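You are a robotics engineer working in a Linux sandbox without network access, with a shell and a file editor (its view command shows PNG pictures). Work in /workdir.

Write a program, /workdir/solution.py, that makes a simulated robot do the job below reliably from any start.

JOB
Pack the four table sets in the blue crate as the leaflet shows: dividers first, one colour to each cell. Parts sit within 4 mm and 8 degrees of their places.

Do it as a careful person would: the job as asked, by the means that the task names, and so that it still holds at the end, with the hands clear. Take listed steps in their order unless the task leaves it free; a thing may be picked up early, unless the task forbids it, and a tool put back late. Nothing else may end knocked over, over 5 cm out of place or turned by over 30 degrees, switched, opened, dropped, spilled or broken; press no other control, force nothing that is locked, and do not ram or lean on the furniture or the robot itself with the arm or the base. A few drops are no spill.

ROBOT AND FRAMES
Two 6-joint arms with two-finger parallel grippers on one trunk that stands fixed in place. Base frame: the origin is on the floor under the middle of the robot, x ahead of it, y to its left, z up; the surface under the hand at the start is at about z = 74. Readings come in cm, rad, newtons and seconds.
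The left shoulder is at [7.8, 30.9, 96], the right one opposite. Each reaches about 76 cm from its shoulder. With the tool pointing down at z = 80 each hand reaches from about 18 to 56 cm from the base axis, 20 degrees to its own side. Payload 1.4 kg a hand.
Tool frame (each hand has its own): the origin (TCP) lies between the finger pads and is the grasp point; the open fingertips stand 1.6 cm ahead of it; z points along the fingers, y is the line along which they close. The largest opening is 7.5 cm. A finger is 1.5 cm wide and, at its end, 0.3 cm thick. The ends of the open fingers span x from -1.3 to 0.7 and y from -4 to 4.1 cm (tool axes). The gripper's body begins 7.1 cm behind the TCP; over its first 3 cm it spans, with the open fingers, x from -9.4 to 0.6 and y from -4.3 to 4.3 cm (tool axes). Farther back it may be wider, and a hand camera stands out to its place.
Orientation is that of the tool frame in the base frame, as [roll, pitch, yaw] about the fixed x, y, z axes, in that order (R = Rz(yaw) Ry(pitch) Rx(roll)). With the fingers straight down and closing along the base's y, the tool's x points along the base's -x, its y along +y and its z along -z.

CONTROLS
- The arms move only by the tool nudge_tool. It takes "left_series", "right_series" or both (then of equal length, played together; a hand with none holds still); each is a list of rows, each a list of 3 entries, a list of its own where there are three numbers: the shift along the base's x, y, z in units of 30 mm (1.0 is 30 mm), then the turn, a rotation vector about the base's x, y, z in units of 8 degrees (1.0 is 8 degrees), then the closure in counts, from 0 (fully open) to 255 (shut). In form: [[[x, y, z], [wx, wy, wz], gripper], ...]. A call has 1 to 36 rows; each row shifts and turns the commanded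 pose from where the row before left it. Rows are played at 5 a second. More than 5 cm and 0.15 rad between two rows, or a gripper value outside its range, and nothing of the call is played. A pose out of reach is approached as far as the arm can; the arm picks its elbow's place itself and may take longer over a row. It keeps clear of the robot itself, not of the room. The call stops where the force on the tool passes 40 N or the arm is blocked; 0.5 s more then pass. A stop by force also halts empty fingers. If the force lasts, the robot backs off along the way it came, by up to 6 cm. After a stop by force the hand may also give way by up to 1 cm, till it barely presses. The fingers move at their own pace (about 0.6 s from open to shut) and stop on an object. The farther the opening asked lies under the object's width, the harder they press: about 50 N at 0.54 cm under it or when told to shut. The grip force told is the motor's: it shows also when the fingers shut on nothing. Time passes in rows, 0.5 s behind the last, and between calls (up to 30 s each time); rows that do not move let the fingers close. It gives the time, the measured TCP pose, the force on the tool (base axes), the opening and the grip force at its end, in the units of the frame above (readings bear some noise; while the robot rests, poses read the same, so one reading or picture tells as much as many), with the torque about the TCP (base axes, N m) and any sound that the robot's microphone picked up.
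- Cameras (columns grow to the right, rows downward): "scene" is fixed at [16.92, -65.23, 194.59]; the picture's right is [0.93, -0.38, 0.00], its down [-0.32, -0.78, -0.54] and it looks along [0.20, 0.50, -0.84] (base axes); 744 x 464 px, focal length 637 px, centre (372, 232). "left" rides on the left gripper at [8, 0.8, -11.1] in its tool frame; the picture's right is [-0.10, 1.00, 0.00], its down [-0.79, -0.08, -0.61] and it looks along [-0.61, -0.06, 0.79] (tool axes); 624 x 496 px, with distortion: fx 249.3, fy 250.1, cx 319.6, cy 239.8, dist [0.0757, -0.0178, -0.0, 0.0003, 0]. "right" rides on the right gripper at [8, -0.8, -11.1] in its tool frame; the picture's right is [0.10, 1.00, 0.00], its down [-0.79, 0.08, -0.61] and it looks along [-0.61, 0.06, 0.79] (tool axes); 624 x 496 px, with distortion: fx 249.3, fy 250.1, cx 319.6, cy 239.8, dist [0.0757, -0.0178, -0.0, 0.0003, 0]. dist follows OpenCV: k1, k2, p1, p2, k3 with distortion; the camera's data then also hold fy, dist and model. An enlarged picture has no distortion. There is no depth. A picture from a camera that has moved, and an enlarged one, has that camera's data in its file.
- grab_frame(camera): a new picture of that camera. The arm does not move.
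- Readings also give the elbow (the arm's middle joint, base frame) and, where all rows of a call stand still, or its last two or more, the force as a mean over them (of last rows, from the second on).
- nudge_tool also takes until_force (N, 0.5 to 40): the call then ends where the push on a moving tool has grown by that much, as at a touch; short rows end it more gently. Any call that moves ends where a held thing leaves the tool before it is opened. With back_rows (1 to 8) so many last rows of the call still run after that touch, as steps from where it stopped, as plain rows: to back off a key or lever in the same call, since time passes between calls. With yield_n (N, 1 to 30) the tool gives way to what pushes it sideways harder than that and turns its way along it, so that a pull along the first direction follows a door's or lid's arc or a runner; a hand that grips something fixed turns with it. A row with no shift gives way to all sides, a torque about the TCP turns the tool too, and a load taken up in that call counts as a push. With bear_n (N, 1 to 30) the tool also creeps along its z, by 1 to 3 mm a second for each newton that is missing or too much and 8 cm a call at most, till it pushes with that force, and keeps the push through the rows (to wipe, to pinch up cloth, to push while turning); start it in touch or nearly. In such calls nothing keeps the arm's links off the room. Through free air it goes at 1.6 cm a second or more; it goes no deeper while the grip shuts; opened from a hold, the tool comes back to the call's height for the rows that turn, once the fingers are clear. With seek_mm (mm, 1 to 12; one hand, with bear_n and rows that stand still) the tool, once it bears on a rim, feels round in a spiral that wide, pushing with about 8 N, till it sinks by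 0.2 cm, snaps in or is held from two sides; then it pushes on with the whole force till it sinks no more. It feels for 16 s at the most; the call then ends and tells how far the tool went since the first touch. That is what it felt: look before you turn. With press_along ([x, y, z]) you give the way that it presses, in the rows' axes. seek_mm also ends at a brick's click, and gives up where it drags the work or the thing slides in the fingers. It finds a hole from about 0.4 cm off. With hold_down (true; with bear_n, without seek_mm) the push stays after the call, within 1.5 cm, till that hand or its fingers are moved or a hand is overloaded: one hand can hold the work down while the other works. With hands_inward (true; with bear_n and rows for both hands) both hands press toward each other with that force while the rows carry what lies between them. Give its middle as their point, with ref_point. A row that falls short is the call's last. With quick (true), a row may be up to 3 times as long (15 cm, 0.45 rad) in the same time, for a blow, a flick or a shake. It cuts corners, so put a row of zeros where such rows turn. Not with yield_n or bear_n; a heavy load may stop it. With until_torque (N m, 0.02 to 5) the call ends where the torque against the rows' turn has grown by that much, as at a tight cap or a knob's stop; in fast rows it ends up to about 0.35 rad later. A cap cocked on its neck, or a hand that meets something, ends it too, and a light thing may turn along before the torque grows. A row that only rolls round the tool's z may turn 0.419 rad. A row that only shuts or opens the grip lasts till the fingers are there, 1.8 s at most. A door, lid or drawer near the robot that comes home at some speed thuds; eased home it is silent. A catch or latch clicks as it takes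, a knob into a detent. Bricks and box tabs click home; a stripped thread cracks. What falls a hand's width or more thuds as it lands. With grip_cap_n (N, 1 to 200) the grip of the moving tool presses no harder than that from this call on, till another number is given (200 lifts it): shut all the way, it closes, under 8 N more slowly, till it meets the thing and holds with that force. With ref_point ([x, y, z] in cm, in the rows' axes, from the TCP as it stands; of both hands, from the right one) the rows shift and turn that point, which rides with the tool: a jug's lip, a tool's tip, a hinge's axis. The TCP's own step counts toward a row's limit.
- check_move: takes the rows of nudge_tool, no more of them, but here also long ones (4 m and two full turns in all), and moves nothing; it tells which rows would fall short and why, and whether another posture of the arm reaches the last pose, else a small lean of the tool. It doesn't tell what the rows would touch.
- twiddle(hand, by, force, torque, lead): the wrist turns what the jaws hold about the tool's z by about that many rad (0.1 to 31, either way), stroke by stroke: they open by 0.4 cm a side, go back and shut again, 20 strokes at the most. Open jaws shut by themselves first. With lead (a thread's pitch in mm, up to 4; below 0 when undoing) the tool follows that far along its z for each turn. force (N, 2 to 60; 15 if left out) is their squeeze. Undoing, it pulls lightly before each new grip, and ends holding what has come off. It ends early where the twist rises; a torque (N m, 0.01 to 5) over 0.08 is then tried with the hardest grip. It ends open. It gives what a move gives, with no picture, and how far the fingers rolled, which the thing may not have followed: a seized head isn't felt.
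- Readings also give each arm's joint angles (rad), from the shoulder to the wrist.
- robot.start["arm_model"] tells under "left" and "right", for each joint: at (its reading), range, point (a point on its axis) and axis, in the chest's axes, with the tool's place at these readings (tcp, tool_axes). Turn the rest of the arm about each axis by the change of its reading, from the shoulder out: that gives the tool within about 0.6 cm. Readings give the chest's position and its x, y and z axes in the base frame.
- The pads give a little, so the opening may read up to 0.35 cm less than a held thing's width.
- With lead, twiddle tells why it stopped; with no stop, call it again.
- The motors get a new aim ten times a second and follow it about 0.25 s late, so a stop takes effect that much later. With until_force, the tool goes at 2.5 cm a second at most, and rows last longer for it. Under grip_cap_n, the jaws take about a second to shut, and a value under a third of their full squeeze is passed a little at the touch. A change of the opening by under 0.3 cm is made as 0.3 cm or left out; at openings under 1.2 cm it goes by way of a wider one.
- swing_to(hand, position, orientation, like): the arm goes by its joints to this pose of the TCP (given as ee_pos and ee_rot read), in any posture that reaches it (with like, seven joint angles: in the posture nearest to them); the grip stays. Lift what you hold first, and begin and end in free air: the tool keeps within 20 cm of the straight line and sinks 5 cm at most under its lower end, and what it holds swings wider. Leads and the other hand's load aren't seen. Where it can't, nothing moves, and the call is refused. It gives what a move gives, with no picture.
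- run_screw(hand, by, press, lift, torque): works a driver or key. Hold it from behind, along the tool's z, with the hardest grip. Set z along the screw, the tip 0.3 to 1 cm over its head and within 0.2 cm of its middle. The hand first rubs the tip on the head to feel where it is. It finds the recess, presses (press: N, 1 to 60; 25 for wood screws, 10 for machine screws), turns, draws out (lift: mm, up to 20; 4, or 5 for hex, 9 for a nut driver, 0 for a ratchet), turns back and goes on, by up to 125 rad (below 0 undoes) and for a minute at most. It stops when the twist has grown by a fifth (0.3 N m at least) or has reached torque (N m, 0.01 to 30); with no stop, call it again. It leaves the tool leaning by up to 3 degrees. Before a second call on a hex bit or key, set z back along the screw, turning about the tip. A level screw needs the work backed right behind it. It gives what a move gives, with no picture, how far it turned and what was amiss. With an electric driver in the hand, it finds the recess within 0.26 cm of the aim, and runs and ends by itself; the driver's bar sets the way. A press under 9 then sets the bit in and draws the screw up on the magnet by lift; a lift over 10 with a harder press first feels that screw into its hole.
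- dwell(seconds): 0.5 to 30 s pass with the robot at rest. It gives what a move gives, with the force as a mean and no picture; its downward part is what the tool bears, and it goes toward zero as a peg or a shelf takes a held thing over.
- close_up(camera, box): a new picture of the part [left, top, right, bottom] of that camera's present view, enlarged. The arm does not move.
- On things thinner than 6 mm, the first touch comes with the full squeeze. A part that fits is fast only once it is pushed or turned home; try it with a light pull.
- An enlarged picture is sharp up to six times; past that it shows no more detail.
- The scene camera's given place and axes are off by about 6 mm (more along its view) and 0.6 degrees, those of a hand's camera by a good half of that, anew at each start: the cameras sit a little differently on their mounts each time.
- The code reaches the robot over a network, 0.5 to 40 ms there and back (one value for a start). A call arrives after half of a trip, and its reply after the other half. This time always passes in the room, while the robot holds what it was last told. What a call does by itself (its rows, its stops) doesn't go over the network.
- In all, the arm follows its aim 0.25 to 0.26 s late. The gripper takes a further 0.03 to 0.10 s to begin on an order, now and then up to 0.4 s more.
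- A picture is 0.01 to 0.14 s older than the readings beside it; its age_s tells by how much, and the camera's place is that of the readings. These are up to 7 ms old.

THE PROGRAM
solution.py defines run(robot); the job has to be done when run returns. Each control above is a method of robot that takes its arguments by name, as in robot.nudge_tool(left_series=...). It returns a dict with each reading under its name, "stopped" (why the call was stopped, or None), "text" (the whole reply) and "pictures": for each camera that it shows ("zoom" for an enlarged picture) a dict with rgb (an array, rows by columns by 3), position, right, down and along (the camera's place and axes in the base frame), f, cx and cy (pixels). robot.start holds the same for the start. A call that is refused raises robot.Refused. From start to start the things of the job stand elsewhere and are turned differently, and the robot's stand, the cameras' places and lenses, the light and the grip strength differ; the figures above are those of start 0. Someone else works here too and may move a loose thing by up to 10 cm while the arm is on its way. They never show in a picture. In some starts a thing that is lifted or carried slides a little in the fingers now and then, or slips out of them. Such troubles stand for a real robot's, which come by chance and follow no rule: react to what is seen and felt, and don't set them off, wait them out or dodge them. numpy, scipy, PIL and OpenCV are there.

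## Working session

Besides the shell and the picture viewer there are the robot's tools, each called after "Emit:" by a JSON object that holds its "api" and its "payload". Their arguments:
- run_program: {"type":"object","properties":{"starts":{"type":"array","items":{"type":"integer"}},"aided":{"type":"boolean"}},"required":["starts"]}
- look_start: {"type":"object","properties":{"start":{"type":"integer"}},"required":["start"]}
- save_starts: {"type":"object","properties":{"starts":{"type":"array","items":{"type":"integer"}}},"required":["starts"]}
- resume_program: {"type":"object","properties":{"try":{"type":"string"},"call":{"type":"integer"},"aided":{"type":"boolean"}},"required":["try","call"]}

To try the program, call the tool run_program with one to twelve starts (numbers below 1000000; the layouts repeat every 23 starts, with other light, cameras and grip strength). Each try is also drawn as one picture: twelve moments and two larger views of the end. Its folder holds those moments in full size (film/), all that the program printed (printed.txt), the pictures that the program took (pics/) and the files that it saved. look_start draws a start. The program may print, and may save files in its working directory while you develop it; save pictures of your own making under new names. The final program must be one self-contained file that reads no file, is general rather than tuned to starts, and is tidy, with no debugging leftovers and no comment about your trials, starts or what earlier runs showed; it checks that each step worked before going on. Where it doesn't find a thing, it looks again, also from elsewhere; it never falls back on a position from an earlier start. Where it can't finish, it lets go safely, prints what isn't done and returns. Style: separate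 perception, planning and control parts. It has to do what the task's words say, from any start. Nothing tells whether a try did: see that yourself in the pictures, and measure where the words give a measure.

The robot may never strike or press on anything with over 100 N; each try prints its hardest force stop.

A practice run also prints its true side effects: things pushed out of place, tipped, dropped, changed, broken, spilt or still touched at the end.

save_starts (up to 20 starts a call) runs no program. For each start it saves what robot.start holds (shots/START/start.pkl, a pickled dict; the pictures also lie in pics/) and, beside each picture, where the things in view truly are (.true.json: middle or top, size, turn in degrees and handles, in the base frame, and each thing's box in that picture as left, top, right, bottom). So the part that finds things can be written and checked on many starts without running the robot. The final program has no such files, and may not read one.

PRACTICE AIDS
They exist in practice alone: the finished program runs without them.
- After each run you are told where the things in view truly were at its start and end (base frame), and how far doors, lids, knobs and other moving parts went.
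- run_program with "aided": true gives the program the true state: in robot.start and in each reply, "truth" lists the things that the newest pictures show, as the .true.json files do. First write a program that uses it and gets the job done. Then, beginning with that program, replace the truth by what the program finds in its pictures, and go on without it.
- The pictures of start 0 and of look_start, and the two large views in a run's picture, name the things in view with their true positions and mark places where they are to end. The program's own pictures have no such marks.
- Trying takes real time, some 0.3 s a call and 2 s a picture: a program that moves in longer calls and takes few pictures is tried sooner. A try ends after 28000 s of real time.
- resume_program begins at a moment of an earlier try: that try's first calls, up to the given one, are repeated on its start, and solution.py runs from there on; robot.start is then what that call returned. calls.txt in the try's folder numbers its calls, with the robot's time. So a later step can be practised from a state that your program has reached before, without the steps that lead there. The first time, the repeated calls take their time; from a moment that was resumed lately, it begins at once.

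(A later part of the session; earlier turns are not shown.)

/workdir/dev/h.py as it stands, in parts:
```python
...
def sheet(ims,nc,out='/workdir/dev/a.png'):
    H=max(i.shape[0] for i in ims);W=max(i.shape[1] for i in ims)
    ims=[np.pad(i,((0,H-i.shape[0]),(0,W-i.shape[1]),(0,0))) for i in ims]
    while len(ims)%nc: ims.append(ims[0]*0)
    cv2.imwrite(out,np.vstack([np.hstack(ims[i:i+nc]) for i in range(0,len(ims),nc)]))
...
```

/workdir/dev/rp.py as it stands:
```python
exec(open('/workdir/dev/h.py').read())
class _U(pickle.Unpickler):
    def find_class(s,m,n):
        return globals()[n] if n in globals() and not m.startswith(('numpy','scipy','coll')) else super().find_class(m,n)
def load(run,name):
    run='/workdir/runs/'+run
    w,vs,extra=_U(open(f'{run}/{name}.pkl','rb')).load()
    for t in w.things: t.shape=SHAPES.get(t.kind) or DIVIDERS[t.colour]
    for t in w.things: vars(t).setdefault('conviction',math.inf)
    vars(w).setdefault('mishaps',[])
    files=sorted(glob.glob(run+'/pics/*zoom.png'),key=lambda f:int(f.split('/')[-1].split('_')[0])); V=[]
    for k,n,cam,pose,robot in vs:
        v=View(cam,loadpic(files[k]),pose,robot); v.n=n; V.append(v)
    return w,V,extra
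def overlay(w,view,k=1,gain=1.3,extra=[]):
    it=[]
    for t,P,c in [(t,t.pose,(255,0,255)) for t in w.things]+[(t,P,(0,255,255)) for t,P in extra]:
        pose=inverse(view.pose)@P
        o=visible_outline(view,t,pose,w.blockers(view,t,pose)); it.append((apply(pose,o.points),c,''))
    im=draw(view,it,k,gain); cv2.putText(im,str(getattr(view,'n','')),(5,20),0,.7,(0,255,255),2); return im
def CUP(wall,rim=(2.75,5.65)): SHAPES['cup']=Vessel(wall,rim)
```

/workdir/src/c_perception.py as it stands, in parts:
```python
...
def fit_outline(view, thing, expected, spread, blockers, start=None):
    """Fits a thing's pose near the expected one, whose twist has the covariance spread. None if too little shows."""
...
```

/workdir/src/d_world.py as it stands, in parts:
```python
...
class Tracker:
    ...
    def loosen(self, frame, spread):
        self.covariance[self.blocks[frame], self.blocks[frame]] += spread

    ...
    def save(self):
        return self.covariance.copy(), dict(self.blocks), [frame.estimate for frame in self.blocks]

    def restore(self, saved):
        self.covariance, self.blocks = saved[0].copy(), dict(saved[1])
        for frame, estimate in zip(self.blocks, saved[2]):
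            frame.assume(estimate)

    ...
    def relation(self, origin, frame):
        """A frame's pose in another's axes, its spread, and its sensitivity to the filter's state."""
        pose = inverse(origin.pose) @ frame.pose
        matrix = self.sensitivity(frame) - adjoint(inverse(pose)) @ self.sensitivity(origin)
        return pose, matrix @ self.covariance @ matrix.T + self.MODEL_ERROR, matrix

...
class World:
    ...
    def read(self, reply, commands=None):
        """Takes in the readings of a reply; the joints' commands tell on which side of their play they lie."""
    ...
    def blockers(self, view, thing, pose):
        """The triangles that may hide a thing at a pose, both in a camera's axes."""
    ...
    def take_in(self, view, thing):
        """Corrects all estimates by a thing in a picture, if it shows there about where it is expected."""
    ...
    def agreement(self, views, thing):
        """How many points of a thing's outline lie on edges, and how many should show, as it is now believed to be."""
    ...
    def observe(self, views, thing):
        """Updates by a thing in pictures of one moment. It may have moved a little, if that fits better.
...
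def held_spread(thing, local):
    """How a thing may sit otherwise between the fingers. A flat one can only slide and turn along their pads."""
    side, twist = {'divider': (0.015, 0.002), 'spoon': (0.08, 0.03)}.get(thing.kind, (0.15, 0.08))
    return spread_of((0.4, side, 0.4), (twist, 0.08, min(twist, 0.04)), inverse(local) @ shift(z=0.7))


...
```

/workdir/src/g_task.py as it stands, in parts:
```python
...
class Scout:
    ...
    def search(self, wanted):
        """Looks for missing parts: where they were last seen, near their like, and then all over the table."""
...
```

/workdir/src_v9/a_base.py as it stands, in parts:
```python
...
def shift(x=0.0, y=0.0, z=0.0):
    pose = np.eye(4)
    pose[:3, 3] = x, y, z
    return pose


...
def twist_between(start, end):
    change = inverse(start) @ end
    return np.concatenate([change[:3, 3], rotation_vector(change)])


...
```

View /workdir/dev/a.png

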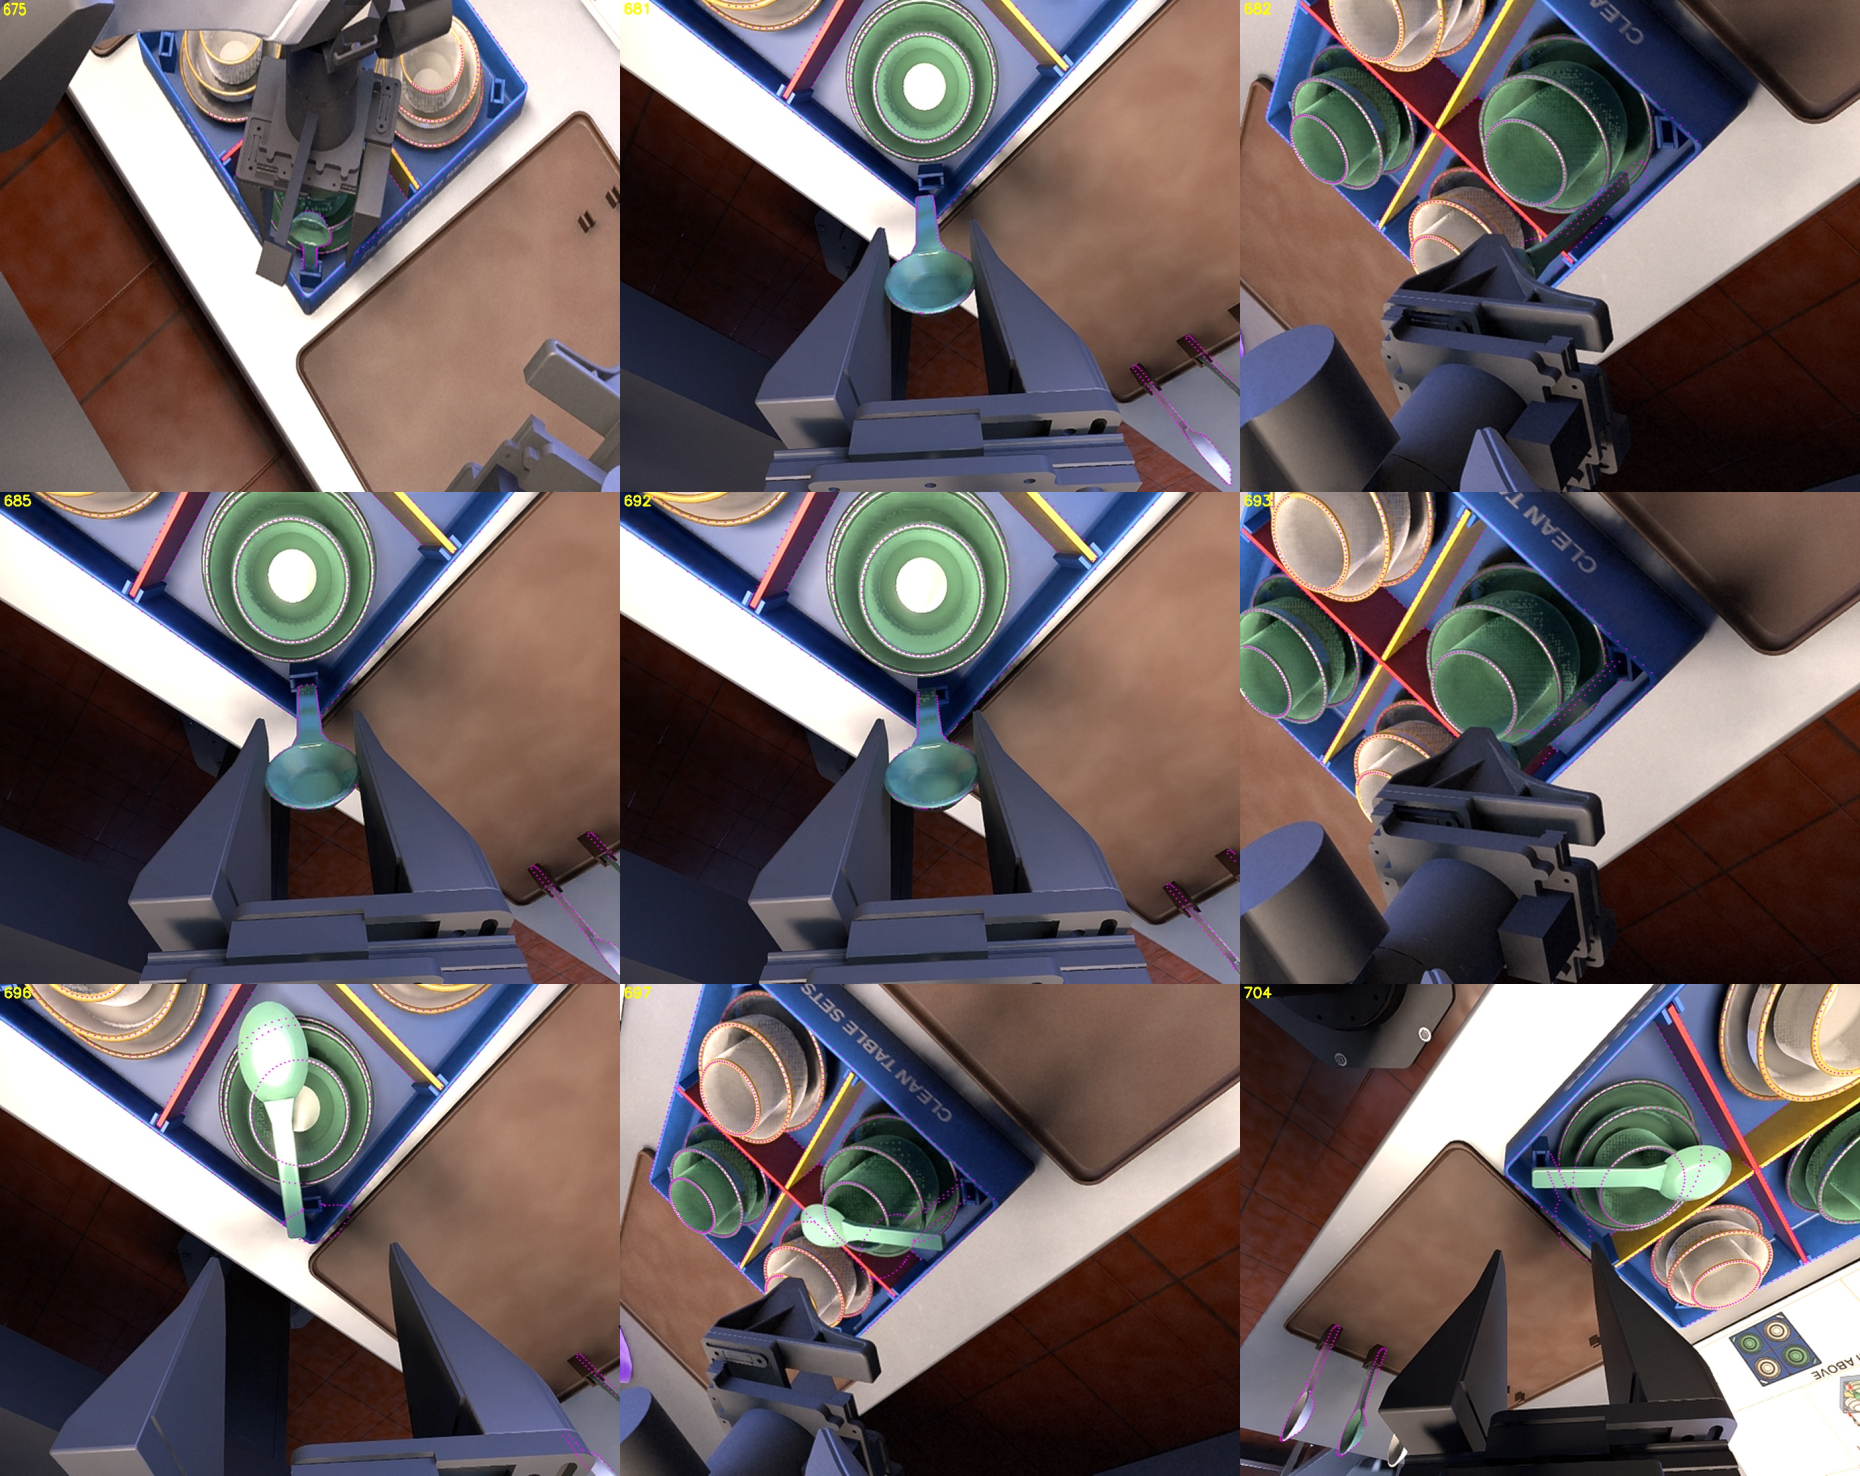

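```bash
cd /workdir && python3 - <<'E'
import cv2,numpy as np
r='/workdir/runs/030_start214/'
a=cv2.imread(r+'ov681.jpg');b=cv2.imread(r+'ov682.jpg');c=cv2.imread(r+'ov693.jpg');print(a.shape)
f=lambda im,x,y:cv2.resize(np.clip(im[y:y+300,x:x+300]*1.6,0,255).astype(np.uint8),None,fx=2.1,fy=2.1,interpolation=cv2.INTER_CUBIC)
k=a.shape[1]/620
cv2.imwrite('/workdir/dev/a.png',np.hstack([f(a,int(310*k)-150,int(245*k)-150),f(b,int(345*k)-150,int(215*k)-150),f(c,int(335*k)-150,int(215*k)-150)]))
E
sed -n 1,86p src/d_world.py; sed -n 182,470p src/d_world.py
```

```text
(746, 936, 3)


# ------------------------------------------------------------------------------------------------------
# Tracking: one Kalman filter over the things, the cameras' mounts and the arms' errors
# ------------------------------------------------------------------------------------------------------

class Frame:
    """Something whose pose in its parent's axes is estimated. Without a parent it stands in the room."""

    def __init__(self, local=np.eye(4), parent=None):
        self.local, self.parent = local, parent

    @property
    def pose(self):
        return self.local if self.parent is None else self.parent.pose @ self.local

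    @property
    def estimate(self):
        return self.local

    def assume(self, estimate):
        self.local = estimate

    def own_sensitivity(self):
        return np.eye(6)

    def correct(self, change):
        self.local = self.local @ from_twist(change)


class Thing(Frame):
    def __init__(self, kind, colour, shape=None):
        super().__init__()
        self.kind, self.colour = kind, colour
        self.shape = shape or SHAPES.get(kind) or DIVIDERS[colour]
        self.round = isinstance(self.shape, Vessel)
        self.painted = self.round and colour == 'white'
        self.grasp, self.conviction = None, math.inf

    @property
    def holder(self):
        return self.parent if isinstance(self.parent, Hand) else None

    @property
    def in_crate(self):
        return isinstance(self.parent, Thing)

    @property
    def upright(self):
        return tilt_of(self.pose) < 12 * DEG

    @property
    def middle(self):
        return apply(self.pose, self.shape.middle)

    @property
    def slack_pose(self):
        """The pose in which to take it. A spoon must be plumb to leave its pocket, and level to leave the table."""
        pose = self.pose
        if self.kind != 'spoon' or self.holder:
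            return pose
        if not self.upright:
            return pose @ turn('z', math.atan(pose[2, 1] / pose[2, 0]) if abs(pose[2, 0]) > 0.85 else 0)
        return shift(*apply(pose, 1.5 * Z) - 1.5 * Z) @ turn('z', math.atan2(pose[1, 0], pose[0, 0]))

    def outline(self, eye):
        """The edges by which it is told. The rim of a held cup lies in the hand's shadow, and is not enough."""
        outline = self.shape.outline(eye)
        return joined([outline, self.shape.silhouette(eye)]) if self.kind == 'cup' and self.holder else outline

    def __str__(self):
        return f'{self.colour} {self.kind}'


class OpenJaws(Shape):
    """The open fingers, by which a hand's camera sees how it sits on its mount."""

    def __init__(self):
        super().__init__([solid.corners + sign * FULL_GAP / 2 * Y
                          for sign, finger in FINGERS.items() for solid in finger.solids])

    def outline(self, eye):
        outline = super().outline(eye)
        return part_of(outline, (outline.points[:, ::2] > -4.2).all(axis=1))



    def save(self):
        return self.covariance.copy(), dict(self.blocks), [frame.estimate for frame in self.blocks]

    def restore(self, saved):
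        self.covariance, self.blocks = saved[0].copy(), dict(saved[1])
        for frame, estimate in zip(self.blocks, saved[2]):
            frame.assume(estimate)

    def drift(self, hand, travel):
        """Lets a hand's drift wander as its joints travel."""
        kept = math.exp(-travel / 0.6)
        rows = np.arange(self.blocks[hand].stop - 6, self.blocks[hand].stop)
        self.covariance[rows] *= kept
        self.covariance[:, rows] *= kept
        self.covariance[rows, rows] += (1 - kept ** 2) * Hand.DEVIATIONS[-1] ** 2

    def sensitivity(self, frame):
        if frame.parent is None:
            matrix = np.zeros((6, len(self.covariance)))
        else:
            matrix = adjoint(inverse(frame.local)) @ self.sensitivity(frame.parent)
        matrix[:, self.blocks[frame]] += frame.own_sensitivity()
        return matrix

    def pin(self, frame, doubt):
        """Takes in that a frame's origin is where it is believed to be, give or take some doubt."""
        matrix = self.sensitivity(frame)[:3]
        lever = self.covariance @ matrix.T
        self.covariance -= lever @ np.linalg.solve(matrix @ lever + doubt ** 2 * np.eye(3), lever.T)

    def relation(self, origin, frame):
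        """A frame's pose in another's axes, its spread, and its sensitivity to the filter's state."""
        pose = inverse(origin.pose) @ frame.pose
        matrix = self.sensitivity(frame) - adjoint(inverse(pose)) @ self.sensitivity(origin)
        return pose, matrix @ self.covariance @ matrix.T + self.MODEL_ERROR, matrix

    def absorb(self, camera, thing, sighting):
        """Corrects all frames by a sighting; after a large correction, once more from there."""
        for _ in range(2):
            pose, spread, matrix = self.relation(camera, thing)
            damping = np.linalg.inv(np.eye(6) + sighting.information @ spread)
            lever = self.covariance @ matrix.T
            change = lever @ damping @ (sighting.information @ twist_between(pose, sighting.pose) + sighting.pull)
            for frame, block in self.blocks.items():
                frame.correct(change[block])
            if np.linalg.norm(matrix[:3] @ change) < 1.0:
                break
        self.covariance -= lever @ damping @ sighting.information @ lever.T
        self.covariance = (self.covariance + self.covariance.T) / 2


Find = namedtuple('Find', 'support kind colour pose fallen')


class World:
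    """What is known of the robot and of the things on the table."""
    GOOD, SURE, SURPRISE = 0.55, 0.82, 30

    def __init__(self, start):
        self.tracker, self.things, self.crate = Tracker(), [], Thing('crate', 'blue')
        self.mishaps = []
        self.hands = {name: Hand(name) for name in HANDS}
        for hand in self.hands.values():
            self.tracker.restart(hand.parent, spread_of(10.0, (0.005, 0.008, 0.001)))
            self.tracker.restart(hand, np.diag(Hand.DEVIATIONS.ravel() ** 2))
            self.tracker.pin(hand, 0.2)
        self.read(start)
        self.cameras = {}
        for name, picture in start['pictures'].items():
            pose, hand = shift(*picture['position']), self.hands.get(name)
            axes = np.column_stack([picture[axis] for axis in ('right', 'down', 'along')])
            pose[:3, :3] = Rotation.from_matrix(axes).as_matrix()
            self.cameras[name] = Frame(inverse(tool_at(name, hand.reading)) @ pose if hand else pose, hand)
            self.tracker.restart(self.cameras[name], spread_of((0.35, 0.35, 0.6), 0.007) if hand
                                 else spread_of((0.7, 0.7, 1.3), 0.012))
        self.trays = Frame(), Frame()
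        for carrier in (*self.trays, self.crate):
            self.tracker.restart(carrier, spread_of(0, 0))
        self.jaws = {name: Thing('jaws', 'dark', OpenJaws()) for name in HANDS}
        for name, jaws in self.jaws.items():
            jaws.parent = self.hands[name]
            self.tracker.restart(jaws, spread_of(0.04, 0.005))
        self.blank = self.tracker.save()

    def forget(self):
        """Forgets all that pictures have told."""
        self.things = []
        self.tracker.restore(self.blank)

    def read(self, reply, commands=None):
        """Takes in the readings of a reply; the joints' commands tell on which side of their play they lie."""
        for name, hand in self.hands.items():
            pose = shift(*reply[f'{name}_ee_pos'])
            pose[:3, :3] = Rotation.from_euler('xyz', reply[f'{name}_ee_rot']).as_matrix()
            reading = np.delete(np.array(reply[f'{name}_joint angles'], float), 2)
            weights = np.repeat([1 / 0.01, 1 / 0.001], 3)
            rows = np.vstack([tool_jacobian(name, reading) * weights[:, None], np.eye(6) / 0.001])
            misfit = np.append(twist_between(tool_at(name, reading), pose) * weights, np.zeros(6))
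            reading += np.linalg.lstsq(rows, misfit, rcond=None)[0]
            if commands:
                self.tracker.drift(hand, np.linalg.norm(reading - hand.reading))
                hand.play = np.clip((commands[hand] - reading) / (0.002, 0.01, 0.01, 0.008, 0.008, 0.008), -1, 1)
            hand.reading = reading
            hand.gap, hand.grip_force = reply[f'{name}_finger_gap'], reply[f'{name}_finger_force']
            hand.assume(hand.errors)

    def put(self, thing, pose, spread, parent=None):
        """Believes a thing to be at a pose in the room from now on, and to move with a parent."""
        thing.parent, thing.local = parent, pose if parent is None else inverse(parent.pose) @ pose
        self.tracker.restart(thing, spread)
        if thing not in self.things:
            self.things.append(thing)

    def carrier_at(self, point):
        """What a thing that rests at a point moves with: the crate, or the tray on that side of it."""
        x, y, _ = apply(inverse(self.crate.pose), point)
        return self.crate if max(abs(x), abs(y)) < Crate.HALF else self.trays[int(y > 0)]

    def drag(self, carrier, point, vector, doubt):
        """Believes a tray or the crate to have been dragged at a point, by a vector give or take some doubt."""
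        carrier.local = moved(carrier.local, vector)
        self.tracker.loosen(carrier, spread_of((doubt, doubt, 0), (0, 0, doubt / 20),
                                               inverse(carrier.local) @ shift(*point)))

    def unsettle(self):
        """Trusts what is known a little less, as is fitting after a surprise."""
        for hand in self.hands.values():
            self.tracker.loosen(hand, np.diag((Hand.DEVIATIONS.ravel() / 8) ** 2))
        for carrier, side in zip((*self.trays, self.crate), (-1, 1, 0)):
            self.drag(carrier, self.crate.middle + 32 * side * Y, 0 * Z, 0.3)

    def shake(self, point):
        """Doubts where the parts stand that are near a point at which something has fallen."""
        for thing in self.things:
            if thing.round and not thing.holder and np.linalg.norm((thing.middle - point)[:2]) < 13:
                self.tracker.loosen(thing, resting_spread(thing.pose, 0.3, 0))

    def of_kind(self, kind, colour=None):
        return [thing for thing in self.things if thing.kind == kind and colour in (None, thing.colour)]

    def missing(self, wanted):
        """What is not known of the wanted numbers for each kind and colour."""
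        return wanted - Counter((thing.kind, thing.colour) for thing in self.things)

    @property
    def loads(self):
        return [thing for thing in self.things if thing.holder]

    def load_of(self, hand):
        return next((thing for thing in self.loads if thing.holder is hand), None)

    def other(self, hand):
        return next(other for other in self.hands.values() if other is not hand)

    def view(self, camera, picture):
        """A picture that was taken just now."""
        bodies = [body for hand in self.hands.values() for body in hand.bodies(hand.reading, hand.gap, FINGER_COVERS)
                  if body[1] is not HAND_CAMERA.get(camera)]
        pose = self.cameras[camera].pose
        return View(camera, picture, pose, triangles_from(pose, bodies + [(np.eye(4), TRUNK)]))

    def blockers(self, view, thing, pose):
        """The triangles that may hide a thing at a pose, both in a camera's axes."""
        middle, bodies = apply(pose, thing.shape.middle), []
        for other in self.things:
            centre = apply(inverse(view.pose) @ other.pose, other.shape.middle)
            nearest = middle * np.clip(centre @ middle / (middle @ middle), 0, 1)
            if other is not thing and np.linalg.norm(centre - nearest) < other.shape.radius + thing.shape.radius:
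                bodies.append((other.pose, other.shape))
        return np.concatenate([view.robot, triangles_from(view.pose, bodies)])

    def see_jaws(self, view):
        """Corrects a hand camera's mount by the open fingers in its picture."""
        jaws = self.jaws[view.camera]
        expected, spread, _ = self.tracker.relation(self.cameras[view.camera], jaws)
        sighting = fit_outline(view, jaws, expected, spread, np.zeros((0, 3, 3)))
        if sighting and sighting.quality > self.GOOD:
            self.tracker.absorb(self.cameras[view.camera], jaws, sighting)
            view.pose = self.cameras[view.camera].pose

    def fit(self, view, thing, expected, spread):
        """Fits a thing near a pose in the camera's axes. None if too little of it shows."""
        if not view.contains(apply(expected, thing.shape.cloud[::10])).any():
            return None
        blockers = self.blockers(view, thing, expected)
        sighting, starts = fit_outline(view, thing, expected, spread, blockers), []
        if sighting is None:
            return None
        if is_wide(spread) and (sighting.quality < self.SURE or thing is self.crate):
            search = ColourSearch(view, thing, expected[2, 3], view.mask_of(view.robot))
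            starts += list(search.near(expected, spread)[:10 if thing is self.crate else 1])
        if thing.kind == 'spoon' and thing.holder and spread[2, 2] > 0.05:
            # Along its handle, a spoon that has slid down looks much the same.
            starts += [expected @ shift(z=-slide) for slide in (0.6, 1.2, 1.8)]
        others = [fit_outline(view, thing, expected, spread, blockers, start) for start in starts]
        return max([sighting, *filter(None, others)],
                   key=lambda fit: (fit.quality - 0.4) * fit.count - 0.1 * fit.surprise)

    def take_in(self, view, thing):
        """Corrects all estimates by a thing in a picture, if it shows there about where it is expected."""
        view.pose = self.cameras[view.camera].pose
        expected, spread, _ = self.tracker.relation(self.cameras[view.camera], thing)
        sighting = self.fit(view, thing, expected, spread)
        needed = self.SURE if thing is self.crate and is_wide(spread / 3) else self.GOOD
        if sighting and sighting.quality > needed and sighting.surprise < self.SURPRISE:
            self.tracker.absorb(self.cameras[view.camera], thing, sighting)
            view.pose = self.cameras[view.camera].pose

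    def agreement(self, views, thing):
        """How many points of a thing's outline lie on edges, and how many should show, as it is now believed to be."""
        matched = shown = 0
        for view in views:
            view.pose = self.cameras[view.camera].pose
            sighting = self.fit(view, thing, inverse(view.pose) @ thing.pose, 3 * Tracker.MODEL_ERROR)
            if sighting:
                matched += sighting.count * sighting.quality * ramp(sighting.surprise, 40, 10)
                shown += sighting.count
        return matched, shown

    def observe(self, views, thing):
        """Updates by a thing in pictures of one moment. It may have moved a little, if that fits better.

        True if it was found, False if not, None if no picture shows its place."""
        if thing.holder:
            slack = held_spread(thing, thing.local)
            creep = slack / 100
        elif not thing.upright:
            slack, creep = loose_spread(thing.shape, 0.4), loose_spread(thing.shape, 0.04)
        else:
            spin, wobble = SPIN_DOUBT[thing.kind], TIP_DOUBT[thing.kind]
            rise, tip = (0.4, 0.08) if thing.in_crate else (0.05, wobble)
            slack = resting_spread(thing.pose, 0.5, spin, rise, tip)
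            creep = resting_spread(thing.pose, 0.05, spin / 10, 0, wobble / 3)
        before, best = self.tracker.save(), (-math.inf,)
        for share, first in itertools.product((0, 1), range(len(views))):
            self.tracker.restore(before)
            self.tracker.loosen(thing, slack if share else creep)
            for view in views[first:] + views[:first]:
                self.take_in(view, thing)
            matched, shown = self.agreement(views, thing)
            score = matched - 0.4 * shown - share * (0.05 * shown + 5)
            if score > best[0]:
                best = score, self.tracker.save(), matched > self.GOOD * shown if shown else None
            if matched >= 0.85 * shown:
                break
        self.tracker.restore(best[1])
        return best[2]

    def miscoloured(self, views, thing):
        """Whether pictures show, in a thing's place, its like from a set of the other colour."""
        colours = []
        for view in views:
            pose = inverse(view.pose) @ thing.pose
            colours.extend(surface_colours(view, thing, pose, self.blockers(view, thing, pose)))
        if len(colours) < 30:
            return False
        green = colour_share(np.array(colours), 'green').mean()
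        return green < 0.05 if thing.colour == 'green' else green > 0.3

    def candidates(self, view, thing):
        """Poses in the room at which a picture may show a thing standing, apart from the other known things."""
        known = [(other.pose, other.shape) for other in self.things if other not in (thing, self.crate)]
        hidden = view.mask_of(np.concatenate([view.robot, triangles_from(view.pose, known)]))
        search = ColourSearch(view, thing, 1.15 * (view.pose[2, 3] - TRAY_Z - 4), hidden)
        spread = resting_spread(np.eye(4), 0.5, SPIN_DOUBT[thing.kind], 0.1, 0.02)
        for pose in search.standing(view.pose, TRAY_Z, STANDING_YAWS[thing.kind]):
            sighting = fit_outline(view, thing, pose, spread, self.blockers(view, thing, pose))
            if sighting and sighting.quality > self.GOOD:
                yield stood_at(TRAY_Z, view.pose @ sighting.pose, view.pose[:3, 3])

    def support(self, views, thing, pose, freedom, spread):
        """How well several pictures agree that a thing is near a pose, and the pose that they agree on.

        That one may differ from the given pose by freedom, and what each picture shows by spread."""
        information, pull, votes = np.linalg.inv(freedom), np.zeros(6), []
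        for view in views:
            sighting = self.fit(view, thing, inverse(view.pose) @ pose, spread)
            if sighting is None:
                continue
            shown = sighting.count / len(thing.shape.outline(inverse(sighting.pose)[:3, 3]).points)
            colours = surface_colours(view, thing, sighting.pose, self.blockers(view, thing, sighting.pose))
            filled = colour_share(colours, thing.colour).mean() if len(colours) else 0.5
            votes.append(shown * max(-0.3, min(sighting.quality - 0.015 * sighting.surprise, filled + 0.2) - 0.5))
            if votes[-1] > 0:
                weight = np.linalg.solve(np.eye(6) + sighting.information @ spread, sighting.information)
                information += weight
                pull += weight @ twist_between(pose, view.pose @ sighting.pose)
        return sum(votes) - 0.7 * max(votes + [0]), pose @ from_twist(np.linalg.solve(information, pull))
```

View /workdir/dev/a.png

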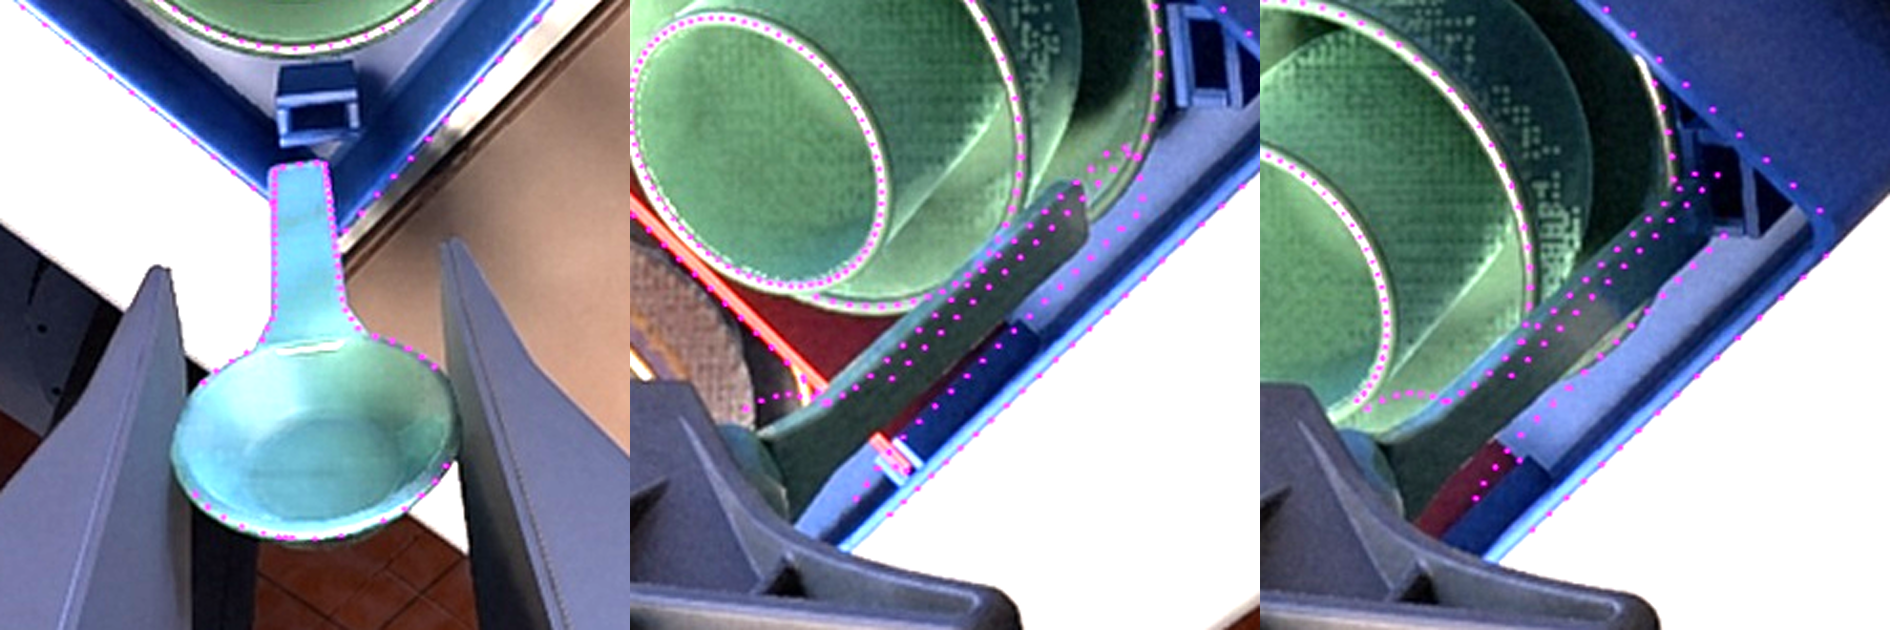

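```bash
cd /workdir && grep -n "def fit_outline" -B42 -A62 src/c_perception.py; grep -n "def held_spread" -A16 src/*.py | cut -d- -f3-; cat > dev/t49.py <<'E'
exec(open('/workdir/dev/rp.py').read())
w,V,(t,_)=load(sys.argv[1],sys.argv[2])
w.observe(V,w.crate)
for o,v in itertools.product(w.things,V):
    if o not in (t,w.crate): w.take_in(v,o)
l0=t.local; b=w.tracker.save(); ims=[]
tw=lambda:(twist_between(l0,t.local)*[10,10,10,57,57,57]).round(1)
print('prior',[w.agreement([v],t) for v in V]); ims+=[overlay(w,v,2,1.8) for v in V]
for share,first in itertools.product((0,1),range(len(V))):
    w.tracker.restore(b); w.tracker.loosen(t,held_spread(t,t.local)/(1 if share else 100))
    for v in V[first:]+V[:first]:
        v.pose=w.cameras[v.camera].pose
        e,s,_=w.tracker.relation(w.cameras[v.camera],t); bl=w.blockers(v,t,e)
        for st in (0,.6,1.2,1.8):
            f=fit_outline(v,t,e,s,bl,e@shift(z=-st) if st else None)
            if f: print('     ',v.camera,st,'q%.2f n%d s%.1f'%(f.quality,f.count,f.surprise),(twist_between(e,f.pose)*[10,10,10,57,57,57]).round(1))
        w.take_in(v,t); print('  ',v.camera,tw())
    print(share,first,[w.agreement([v],t) for v in V])
sheet(ims,2)
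E
python3 dev/t49.py 030_start214 w682
```

```text
159-
160-    def plain_bead(self, colour):
161-        """Two edges that run on side by side, next to the vessel's smooth inside, which may lie in deep shade."""
162-        contrast = np.linalg.norm(gaussian_filter1d(self.slope, 0.8, axis=0), axis=2)
163-        both = np.sqrt(self.beside(contrast, -self.bead) * self.beside(contrast, self.bead))
164-        unrest = (self.beside(contrast, -2 * self.bead - 2) + self.beside(contrast, -3 * self.bead - 3)) / 2
165-        glaze = np.maximum(colour_share(self.rgb, colour), 0.6 * ramp(brightness(self.rgb), 50, 40))
166-        return np.maximum(both - unrest - 0.05, 0), self.beside(glaze, -self.bead - 2)
167-
168-
169-def vote(evidence, offsets, jacobian, spread, tolerance):
170-    """The twist, among random ones, that puts the most outline points near fitting edges."""
171-    root, best = np.linalg.cholesky(spread), np.zeros((1, 6))
172-    for width in (1.2, 0.5, 0.25):
173-        reach = max(1.0, tolerance * width) / PROFILE_STEP
174-        near = gaussian_filter1d(maximum_filter1d(evidence, int(2 * reach) | 1, axis=1), reach / 2, axis=1)
175-        trials = np.concatenate([best, np.resize(best, (500, 6)) + width * RANDOM.standard_normal((500, 6))])
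176-        places = np.rint((trials @ root.T @ jacobian.T - offsets[0]) / PROFILE_STEP).astype(int)
177-        scores = near[np.arange(len(near)), np.clip(places, 0, len(offsets) - 1)].mean(axis=1)
178-        best = trials[np.argsort(0.004 * (trials ** 2).sum(axis=1) - scores)[:10]]
179-    return root @ best[0]
180-
181-
182-# A fitted pose in the camera's axes. The edges alone ask for the twist that solves information @ twist = pull.
183-# Of count visible points the share quality lies on edges; surprise is the squared deviation from the expected pose.
184-Sighting = namedtuple('Sighting', 'pose information pull quality count surprise')
185-
186-
187-def visible_outline(view, thing, pose, blockers):
188-    outline = thing.outline(inverse(pose)[:3, 3])
189-    points = apply(pose, outline.points)
190-    shown = view.contains(points)
191-    shown[shown] = ~behind(points[shown], blockers, 0.25)
192-    return part_of(outline, shown)
193-
194-
195-def surface_colours(view, thing, pose, blockers):
196-    """The colours at points spread over a thing's visible part."""
197-    points = apply(pose, thing.shape.surface_points(48))
198-    return view.sample(view.rgb, view.project(points)[None])[0, view.contains(points) & ~behind(points, blockers, 0.25)]
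199-
200-
201:def fit_outline(view, thing, expected, spread, blockers, start=None):
202-    """Fits a thing's pose near the expected one, whose twist has the covariance spread. None if too little shows."""
203-    prior = np.zeros((7, 7))
204-    prior[:6, :6], prior[6, 6] = np.linalg.inv(spread), 1.0
205-    pose, doubt = (expected, spread) if start is None else (start, spread / 9)
206-    for step in range(5):
207-        points, normals, looks = visible_outline(view, thing, pose, blockers)
208-        if len(points) < 14:
209-            return None
210-        seen, across = apply(pose, points), normals @ pose[:2, :3].T
211-        scale = view.focal / (seen[:, 2] * np.linalg.norm(across, axis=1))
212-        jacobian = scale[:, None] * np.column_stack([normals, np.cross(points, normals)])
213-        noise = np.hypot(0.5, 0.025 * scale)
214-        deviation = np.minimum(np.sqrt(((jacobian @ doubt) * jacobian).sum(axis=1) + 2 * noise ** 2), 16)
215-        reach = math.ceil(3 * deviation.max() + BEAD_RADIUS * scale.max() + 4)
216-        offsets = np.arange(-reach, reach + 0.1, PROFILE_STEP)
217-        evidence, exact = Profiles(view, view.project(seen), unit(across), scale, offsets).edges(thing, looks)
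218-        if step < 2 and np.median(deviation / noise) > 2.5:
219-            pose = pose @ from_twist(vote(evidence, offsets, jacobian, doubt, np.median(deviation) / 2))
220-            rough = jacobian / np.median(deviation)
221-            doubt = np.linalg.inv(np.linalg.inv(doubt) + 25 * rough.T @ rough / len(points))
222-            continue
223-
224-        weighed = evidence * np.exp(-0.5 * (offsets / (1.5 * deviation[:, None])) ** 2)
225-        chosen = np.arange(len(points)), weighed.argmax(axis=1)
226-        found, fitting = exact[chosen], ramp(evidence[chosen], 0.12, 0.35)
227-        # The seventh unknown lets the whole outline seem a little too wide or too narrow.
228-        design = np.column_stack([jacobian, np.hypot(0.25, 0.02 * scale)])
229-        so_far, change = np.append(twist_between(expected, pose), 0), np.zeros(7)
230-        for width in (deviation, (deviation + noise) / 2, noise, noise):
231-            weights = fitting / noise ** 2 / (1 + ((found - design @ change) / (2 * width)) ** 2) ** 2
232-            normal, pull = design.T * weights @ design, design.T @ (weights * found)
233-            change = np.linalg.solve(normal + prior, pull - prior @ so_far)
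234-        quality = np.mean(fitting * (abs(found - design @ change) < 2.5 * noise))
235-        information = normal[:6, :6] - np.outer(normal[:6, 6], normal[:6, 6]) / (normal[6, 6] + 1)
236-        pull = pull[:6] - normal[:6, 6] * pull[6] / (normal[6, 6] + 1) - information @ change[:6]
237-        pose, doubt = pose @ from_twist(change[:6]), np.linalg.inv(prior[:6, :6] + information / 30)
238-        if step and abs(design[:, :6] @ change[:6]).max() < 0.3:
239-            break
240-    twist = twist_between(expected, pose)
241-    return Sighting(pose, information, pull, quality, len(points), twist @ prior[:6, :6] @ twist)
242-
243-
244-# ------------------------------------------------------------------------------------------------------
245-# Searching a picture for a thing by its colour
246-# ------------------------------------------------------------------------------------------------------
247-
248-def poses_from_twists(twists):
249-    poses = np.tile(np.eye(4), (len(twists), 1, 1))
250-    poses[:, :3, :3], poses[:, :3, 3] = Rotation.from_rotvec(twists[:, 3:]).as_matrix(), twists[:, :3]
251-    return poses
252-
253-
254-def climb(rate, poses, spread, rounds=6, tries=60):
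255-    """Improves the rating of each pose by ever smaller random twists. Gives the poses and ratings, the best first."""
256-    root, rows = np.linalg.cholesky(spread), np.arange(len(poses))
257-    for step in range(rounds):
258-        twists = 0.7 ** step * RANDOM.standard_normal((tries, 6)) @ root.T
259-        twists[0] = 0
260-        trials = poses[:, None] @ poses_from_twists(twists)
261-        scores = rate(trials.reshape(-1, 4, 4)).reshape(len(poses), -1)
262-        poses = trials[rows, scores.argmax(axis=1)]
263-    order = np.argsort(-scores.max(axis=1))
src/d_world.py:558:def held_spread(thing, local):
    """How a thing may sit otherwise between the fingers. A flat one can only slide and turn along their pads."""
    side, twist = {'divider': (0.015, 0.002), 'spoon': (0.08, 0.03)}.get(thing.kind, (0.15, 0.08))
    return spread_of((0.4, side, 0.4), (twist, 0.08, min(twist, 0.04)), inverse(local) @ shift(z=0.7))


def triangles_from(camera, bodies):
    """The triangles of (pose, shape) pairs in a camera's axes."""
    return np.concatenate([np.zeros((0, 3, 3))]
                          + [apply(inverse(camera) @ pose, shape.triangles) for pose, shape in bodies])


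def stood_at(height, pose, eye):
    """A seen pose, set upright and slid along its line of sight to a height."""
    ray = pose[:3, 3] - eye
    return shift(*eye + ray * (height - eye[2]) / ray[2]) @ turn('z', math.atan2(pose[1, 0], pose[0, 0]))

prior [(np.float64(45.480079650878906), 69), (np.float64(42.99379310385129), 58)]
      left 0 q1.00 n66 s10.2 [ 2.4 -3.8 -8.6 -1.8  1.7  2. ]
      left 0.6 q1.00 n65 s9.5 [ 2.4 -3.9 -8.6 -1.9  1.7  1.6]
      left 1.2 q0.88 n67 s17.2 [  4.3  -4.1 -14.3  -1.8   1.2  -0.5]
      left 1.8 q0.68 n64 s4.9 [-4.8 -3.8 -4.7 -2.3  2.4  2.1]
   left [ 2.4 -3.7 -8.7 -1.8  1.7  2. ]
      right 0 q0.54 n66 s6.8 [-0.1  0.6 -1.4 -0.3 -0.   0.2]
      right 0.6 q0.53 n66 s6.3 [-0.2  0.6 -1.5 -0.2  0.   0. ]
      right 1.2 q0.48 n68 s19.0 [ 0.4  0.6 -3.6 -0.5  0.2 -0.1]
      right 1.8 q0.41 n68 s17.5 [ 2.6 -0.7 -3.8 -0.4  0.1  0. ]
   right [ 2.4 -3.7 -8.7 -1.8  1.7  2. ]
0 0 [(np.float64(65.77554321289062), 66), (np.float64(39.03279113769531), 66)]
      right 0 q0.87 n58 s6.1 [ 9.5  6.   2.7  3.5 -6.  -0.3]
      right 0.6 q0.84 n56 s2.6 [ 6.9  3.6 -0.8  2.  -4.  -0.5]
      right 1.2 q0.72 n66 s8.6 [  3.5  -0.2 -10.8  -0.5  -2.1  -0.6]
      right 1.8 q0.67 n68 s12.9 [  6.1   1.8 -13.    0.5  -3.5   0.2]
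   right [10.1  6.5  2.9  3.9 -6.3 -0.8]
      left 0 q0.55 n66 s5.4 [-0.7 -1.3 -0.1 -0.7  0.5 -0.1]
      left 0.6 q0.53 n68 s4.6 [-0.7 -0.9 -0.7 -0.1  0.2  2. ]
      left 1.2 q0.53 n66 s1.4 [-0.9 -1.  -0.9 -0.1  0.   0.3]
      left 1.8 q0.52 n66 s2.7 [-1.  -1.  -0.9 -0.  -0.2 -1.6]
   left [ 9.1  5.3  2.4  3.2 -5.6 -1.1]
0 1 [(np.float64(37.64802551269531), 65), (np.float64(49.4659423828125), 57)]
      left 0 q0.97 n64 s8.0 [ -0.1  -3.9 -11.   -1.8   3.9   2.5]
      left 0.6 q0.98 n64 s7.5 [ -0.2  -3.9 -10.6  -1.8   3.9   2.4]
      left 1.2 q1.00 n65 s5.8 [ 2.8 -3.9 -9.5 -1.9  1.8  1.8]
      left 1.8 q0.48 n71 s12.0 [-11.9  -1.9  -3.6  -0.7  -1.   -5.7]
   left [  3.1  -3.9 -10.5  -1.8   2.    2.4]
      right 0 q0.54 n66 s8.2 [-0.9  0.7  0.2 -0.3 -0.3  0.2]
      right 0.6 q0.48 n68 s8.0 [ 1.7 -0.8 -1.6 -0.1  0.1  0.1]
      right 1.2 q0.53 n69 s13.2 [ 2.3 -0.4 -4.7 -0.3  0.5 -0.1]
      right 1.8 q0.54 n71 s14.8 [ 2.5 -0.4 -5.2 -0.2  0.7 -0.1]
   right [  3.1  -3.9 -10.5  -1.8   2.    2.4]
1 0 [(np.float64(64.15367126464844), 66), (np.float64(35.38113784790039), 67)]
      right 0 q0.99 n56 s2.0 [-3.1 -5.7 -0.7 -3.3  1.6 -0.6]
      right 0.6 q0.83 n56 s1.5 [ 7.   3.8 -0.1  2.2 -4.2 -1. ]
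      right 1.2 q0.73 n66 s4.6 [  3.5  -0.2 -10.8  -0.4  -2.1  -1.1]
      right 1.8 q0.67 n69 s6.7 [  6.2   1.7 -12.9   0.5  -3.7  -0.3]
   right [ 6.8  3.6 -0.2  2.2 -4.2 -1.1]
      left 0 q0.56 n66 s2.6 [ 2.   1.3  2.1  0.8 -1.   0.3]
      left 0.6 q0.58 n67 s3.3 [-1.2 -1.5 -0.8 -0.1  0.4 -1.2]
      left 1.2 q0.57 n67 s3.0 [-1.1 -1.4 -0.9 -0.1  0.4 -1.5]
      left 1.8 q0.55 n65 s4.1 [-1.4 -1.7 -0.9 -0.2  0.6 -1.3]
   left [ 8.5  4.7  1.9  2.8 -5.1 -0.7]
1 1 [(np.float64(36.158260345458984), 65), (np.float64(50.70896911621094), 59)]
```

```bash
cd /workdir && cat > dev/t50.py <<'E'
import glob,re,numpy as np
rows=[]
for r in sorted(glob.glob('/workdir/runs/02[3-9]*')+glob.glob('/workdir/runs/03*')):
    L=open(r+'/log.txt').read().split('\n')
    for i,l in enumerate(L):
        if re.search(r'PUT .spo',l):
            gap=[float(x.split('->')[1].split()[0]) for x in L[max(0,i-6):i] if 'grip 0 ->' in x]
            j=i+1; looks=[]; last=None
            while j<len(L) and not re.search('grip|SETBACK',L[j]):
                if ' look ' in L[j]: looks.append(L[j])
                if ' move ' in L[j]: last=L[j]
                j+=1
            if not looks: continue
            ds=np.array([[float(x) for x in re.search(r'd \[(.*?)\]',k).group(1).split()] for k in looks])
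            ag=re.findall(r'([lr]):\d+/\d+,(\d+/\d+)',looks[0])
            mz=float(re.search(r'miss \[(.*?)\]',last).group(1).split()[2])
            rows.append((gap[0]>2.5 if gap else 0,r.split('/')[-1],int(looks[0].split()[0]),l.split()[3],len(looks),ds[0,2],ds[:,2].sum().round(1),mz,ag))
import pickle; pickle.dump(rows,open('/workdir/dev/spoons.pkl','wb'))
for e in (0,1):
    R=[x for x in rows if x[0]==e]; z=np.array([x[5] for x in R]); print('edge' if e else 'flat',len(R),'z',np.percentile(z,[0,10,50,90,100]),'looks',np.bincount([x[4] for x in R]),'mz',np.percentile([x[7] for x in R],[0,10,50,90,100]))
    for x in R:
        if e or abs(x[5])>3 or x[4]>3 or x[7]>3: print('  ',*x[1:-1],*[a+':'+b for a,b in x[-1]])
E
python3 dev/t50.py
```

```text
flat 112 z [-11.2   -1.09   0.8    2.2    6.1 ] looks [ 0  0  1 93 15  1  0  0  2] mz [-2.2 -0.2  0.8  2.2 24.9]
   024_start106 628 gspo15 3 6.1 5.5 1.4 l:65/66 r:33/38
   024_start106 695 wspo12 8 6.0 -7.8 24.9 l:7/46 r:43/66
   024_start106 787 wspo12 8 -0.4 0.5 23.0 l:30/53 r:53/68
   025_start145 567 wspo8 4 -0.3 -0.4 2.1 l:58/59 r:70/71
   025_start145 643 gspo16 4 1.2 1.1 5.0 l:55/58 r:54/58
   025_start149 729 wspo6 4 2.3 2.1 2.0 l:57/58 r:46/48
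   025_start149 803 gspo9 3 2.1 2.0 3.2 l:55/62 r:50/52
   025_start159 552 gspo16 4 1.3 2.0 2.2 l:51/52 r:39/41
   025_start159 594 wspo11 4 -0.3 -0.1 -0.2 l:32/40 r:56/57
   025_start159 669 wspo9 3 3.4 4.2 2.2 l:53/57 r:56/59
   028_start184 635 wspo12 4 -1.7 -1.3 0.6 l:0/0 r:57/60
   028_start189 639 wspo9 4 -0.8 -1.4 0.3 l:47/50 r:52/54
   028_start189 675 gspo13 3 -4.8 -4.2 -1.7 l:54/65 r:41/48
   028_start193 520 gspo16 4 -0.7 -0.8 -0.8 l:75/76 r:32/37
   028_start199 572 gspo15 4 1.3 1.2 0.7 l:55/55 r:55/59
   028_start201 563 wspo10 4 0.5 -0.4 1.1 l:54/59 r:54/55
   028_start201 605 wspo15 4 -2.4 0.5 2.7 l:52/56 r:52/63
   028_start203 591 gspo13 4 1.0 0.4 0.1 l:61/62 r:51/53
   028_start206 604 wspo5 3 0.8 0.3 3.7 l:50/58 r:56/57
   028_start206 637 gspo12 4 2.2 2.5 -0.5 l:14/14 r:47/50
   029_start190 718 gspo15 4 -2.2 -1.0 -0.2 l:56/59 r:50/66
   029_start190 761 wspo12 3 -11.2 -10.0 1.0 l:57/68 r:55/69
   030_start212 688 wspo12 4 0.8 0.7 1.1 l:57/58 r:59/62
   030_start227 703 wspo6 5 -0.4 0.0 -0.7 l:44/46 r:55/56
edge 33 z [-8.5  -0.88  0.3   1.48  2.2 ] looks [ 0  0  0 31  2] mz [-1.   -0.56  0.7   2.14 19.4 ]
   023_start62 500 gspo13 4 0.1 0.3 1.5 l:30/33 r:66/66
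   023_start62 544 gspo13 3 0.6 0.7 2.5 l:65/65 r:65/68
   023_start62 600 wspo5 3 0.2 0.6 1.0 l:64/65 r:49/51
   023_start62 662 gspo16 3 -0.5 -0.5 1.9 l:64/69 r:61/65
   023_start96 519 gspo14 3 1.0 1.1 1.8 l:41/45 r:56/65
   023_start96 645 gspo8 4 -2.6 -1.5 -0.9 l:60/68 r:59/78
   024_start123 545 gspo13 3 -0.3 -0.2 0.7 l:65/67 r:70/71
   025_start145 506 gspo15 3 0.3 0.3 1.6 l:62/66 r:63/68
   025_start145 535 gspo15 3 0.2 0.9 0.6 l:53/66 r:62/66
   025_start145 608 wspo8 3 0.9 1.1 2.9 l:63/67 r:48/49
   025_start149 668 gspo15 3 1.1 1.1 -1.0 l:60/60 r:57/66
   025_start149 697 gspo15 3 -0.7 -0.6 0.9 l:57/65 r:68/76
   025_start149 773 wspo6 3 0.8 1.3 2.2 l:64/66 r:46/52
   025_start156 475 gspo15 3 -0.8 -0.7 1.5 l:66/66 r:62/63
   028_start187 517 gspo15 3 -0.5 -0.5 0.5 l:66/66 r:63/66
   028_start189 575 gspo16 3 0.4 0.4 -0.6 l:63/65 r:56/65
   028_start189 605 gspo16 3 1.0 0.8 0.2 l:61/65 r:59/62
   028_start193 491 wspo14 3 0.2 0.6 0.5 l:63/65 r:34/41
   028_start203 471 gspo10 3 1.5 1.5 -0.3 l:60/62 r:57/67
   029_start196 536 gspo16 3 0.3 0.1 -0.4 l:67/70 r:53/66
   029_start197 740 gspo17 3 0.9 1.1 0.3 l:58/60 r:62/66
   029_start210 543 gspo15 3 -0.5 -0.6 0.8 l:65/65 r:66/66
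   030_start212 558 gspo15 3 1.6 1.8 1.3 l:69/71 r:62/66
   030_start212 585 gspo15 3 -3.4 0.7 0.7 l:64/65 r:37/67
   030_start214 648 gspo13 3 0.3 0.2 -0.6 l:37/37 r:59/65
   030_start214 682 gspo13 3 -8.5 -8.4 19.4 l:64/65 r:38/66
   030_start218 601 gspo5 3 1.8 1.5 1.1 l:61/66 r:59/66
   030_start218 635 gspo5 3 -0.9 -0.6 0.5 l:61/69 r:50/57
   030_start218 704 wspo4 3 1.4 1.5 -0.0 l:63/67 r:35/38
   030_start220 649 gspo12 3 2.2 2.1 0.7 l:69/71 r:59/67
   030_start225 575 gspo14 3 -0.7 -0.5 0.9 l:65/67 r:67/69
   030_start227 609 gspo9 3 1.0 1.0 -0.1 l:42/46 r:63/67
   030_start227 637 gspo9 3 0.8 0.6 0.4 l:59/65 r:69/70
```

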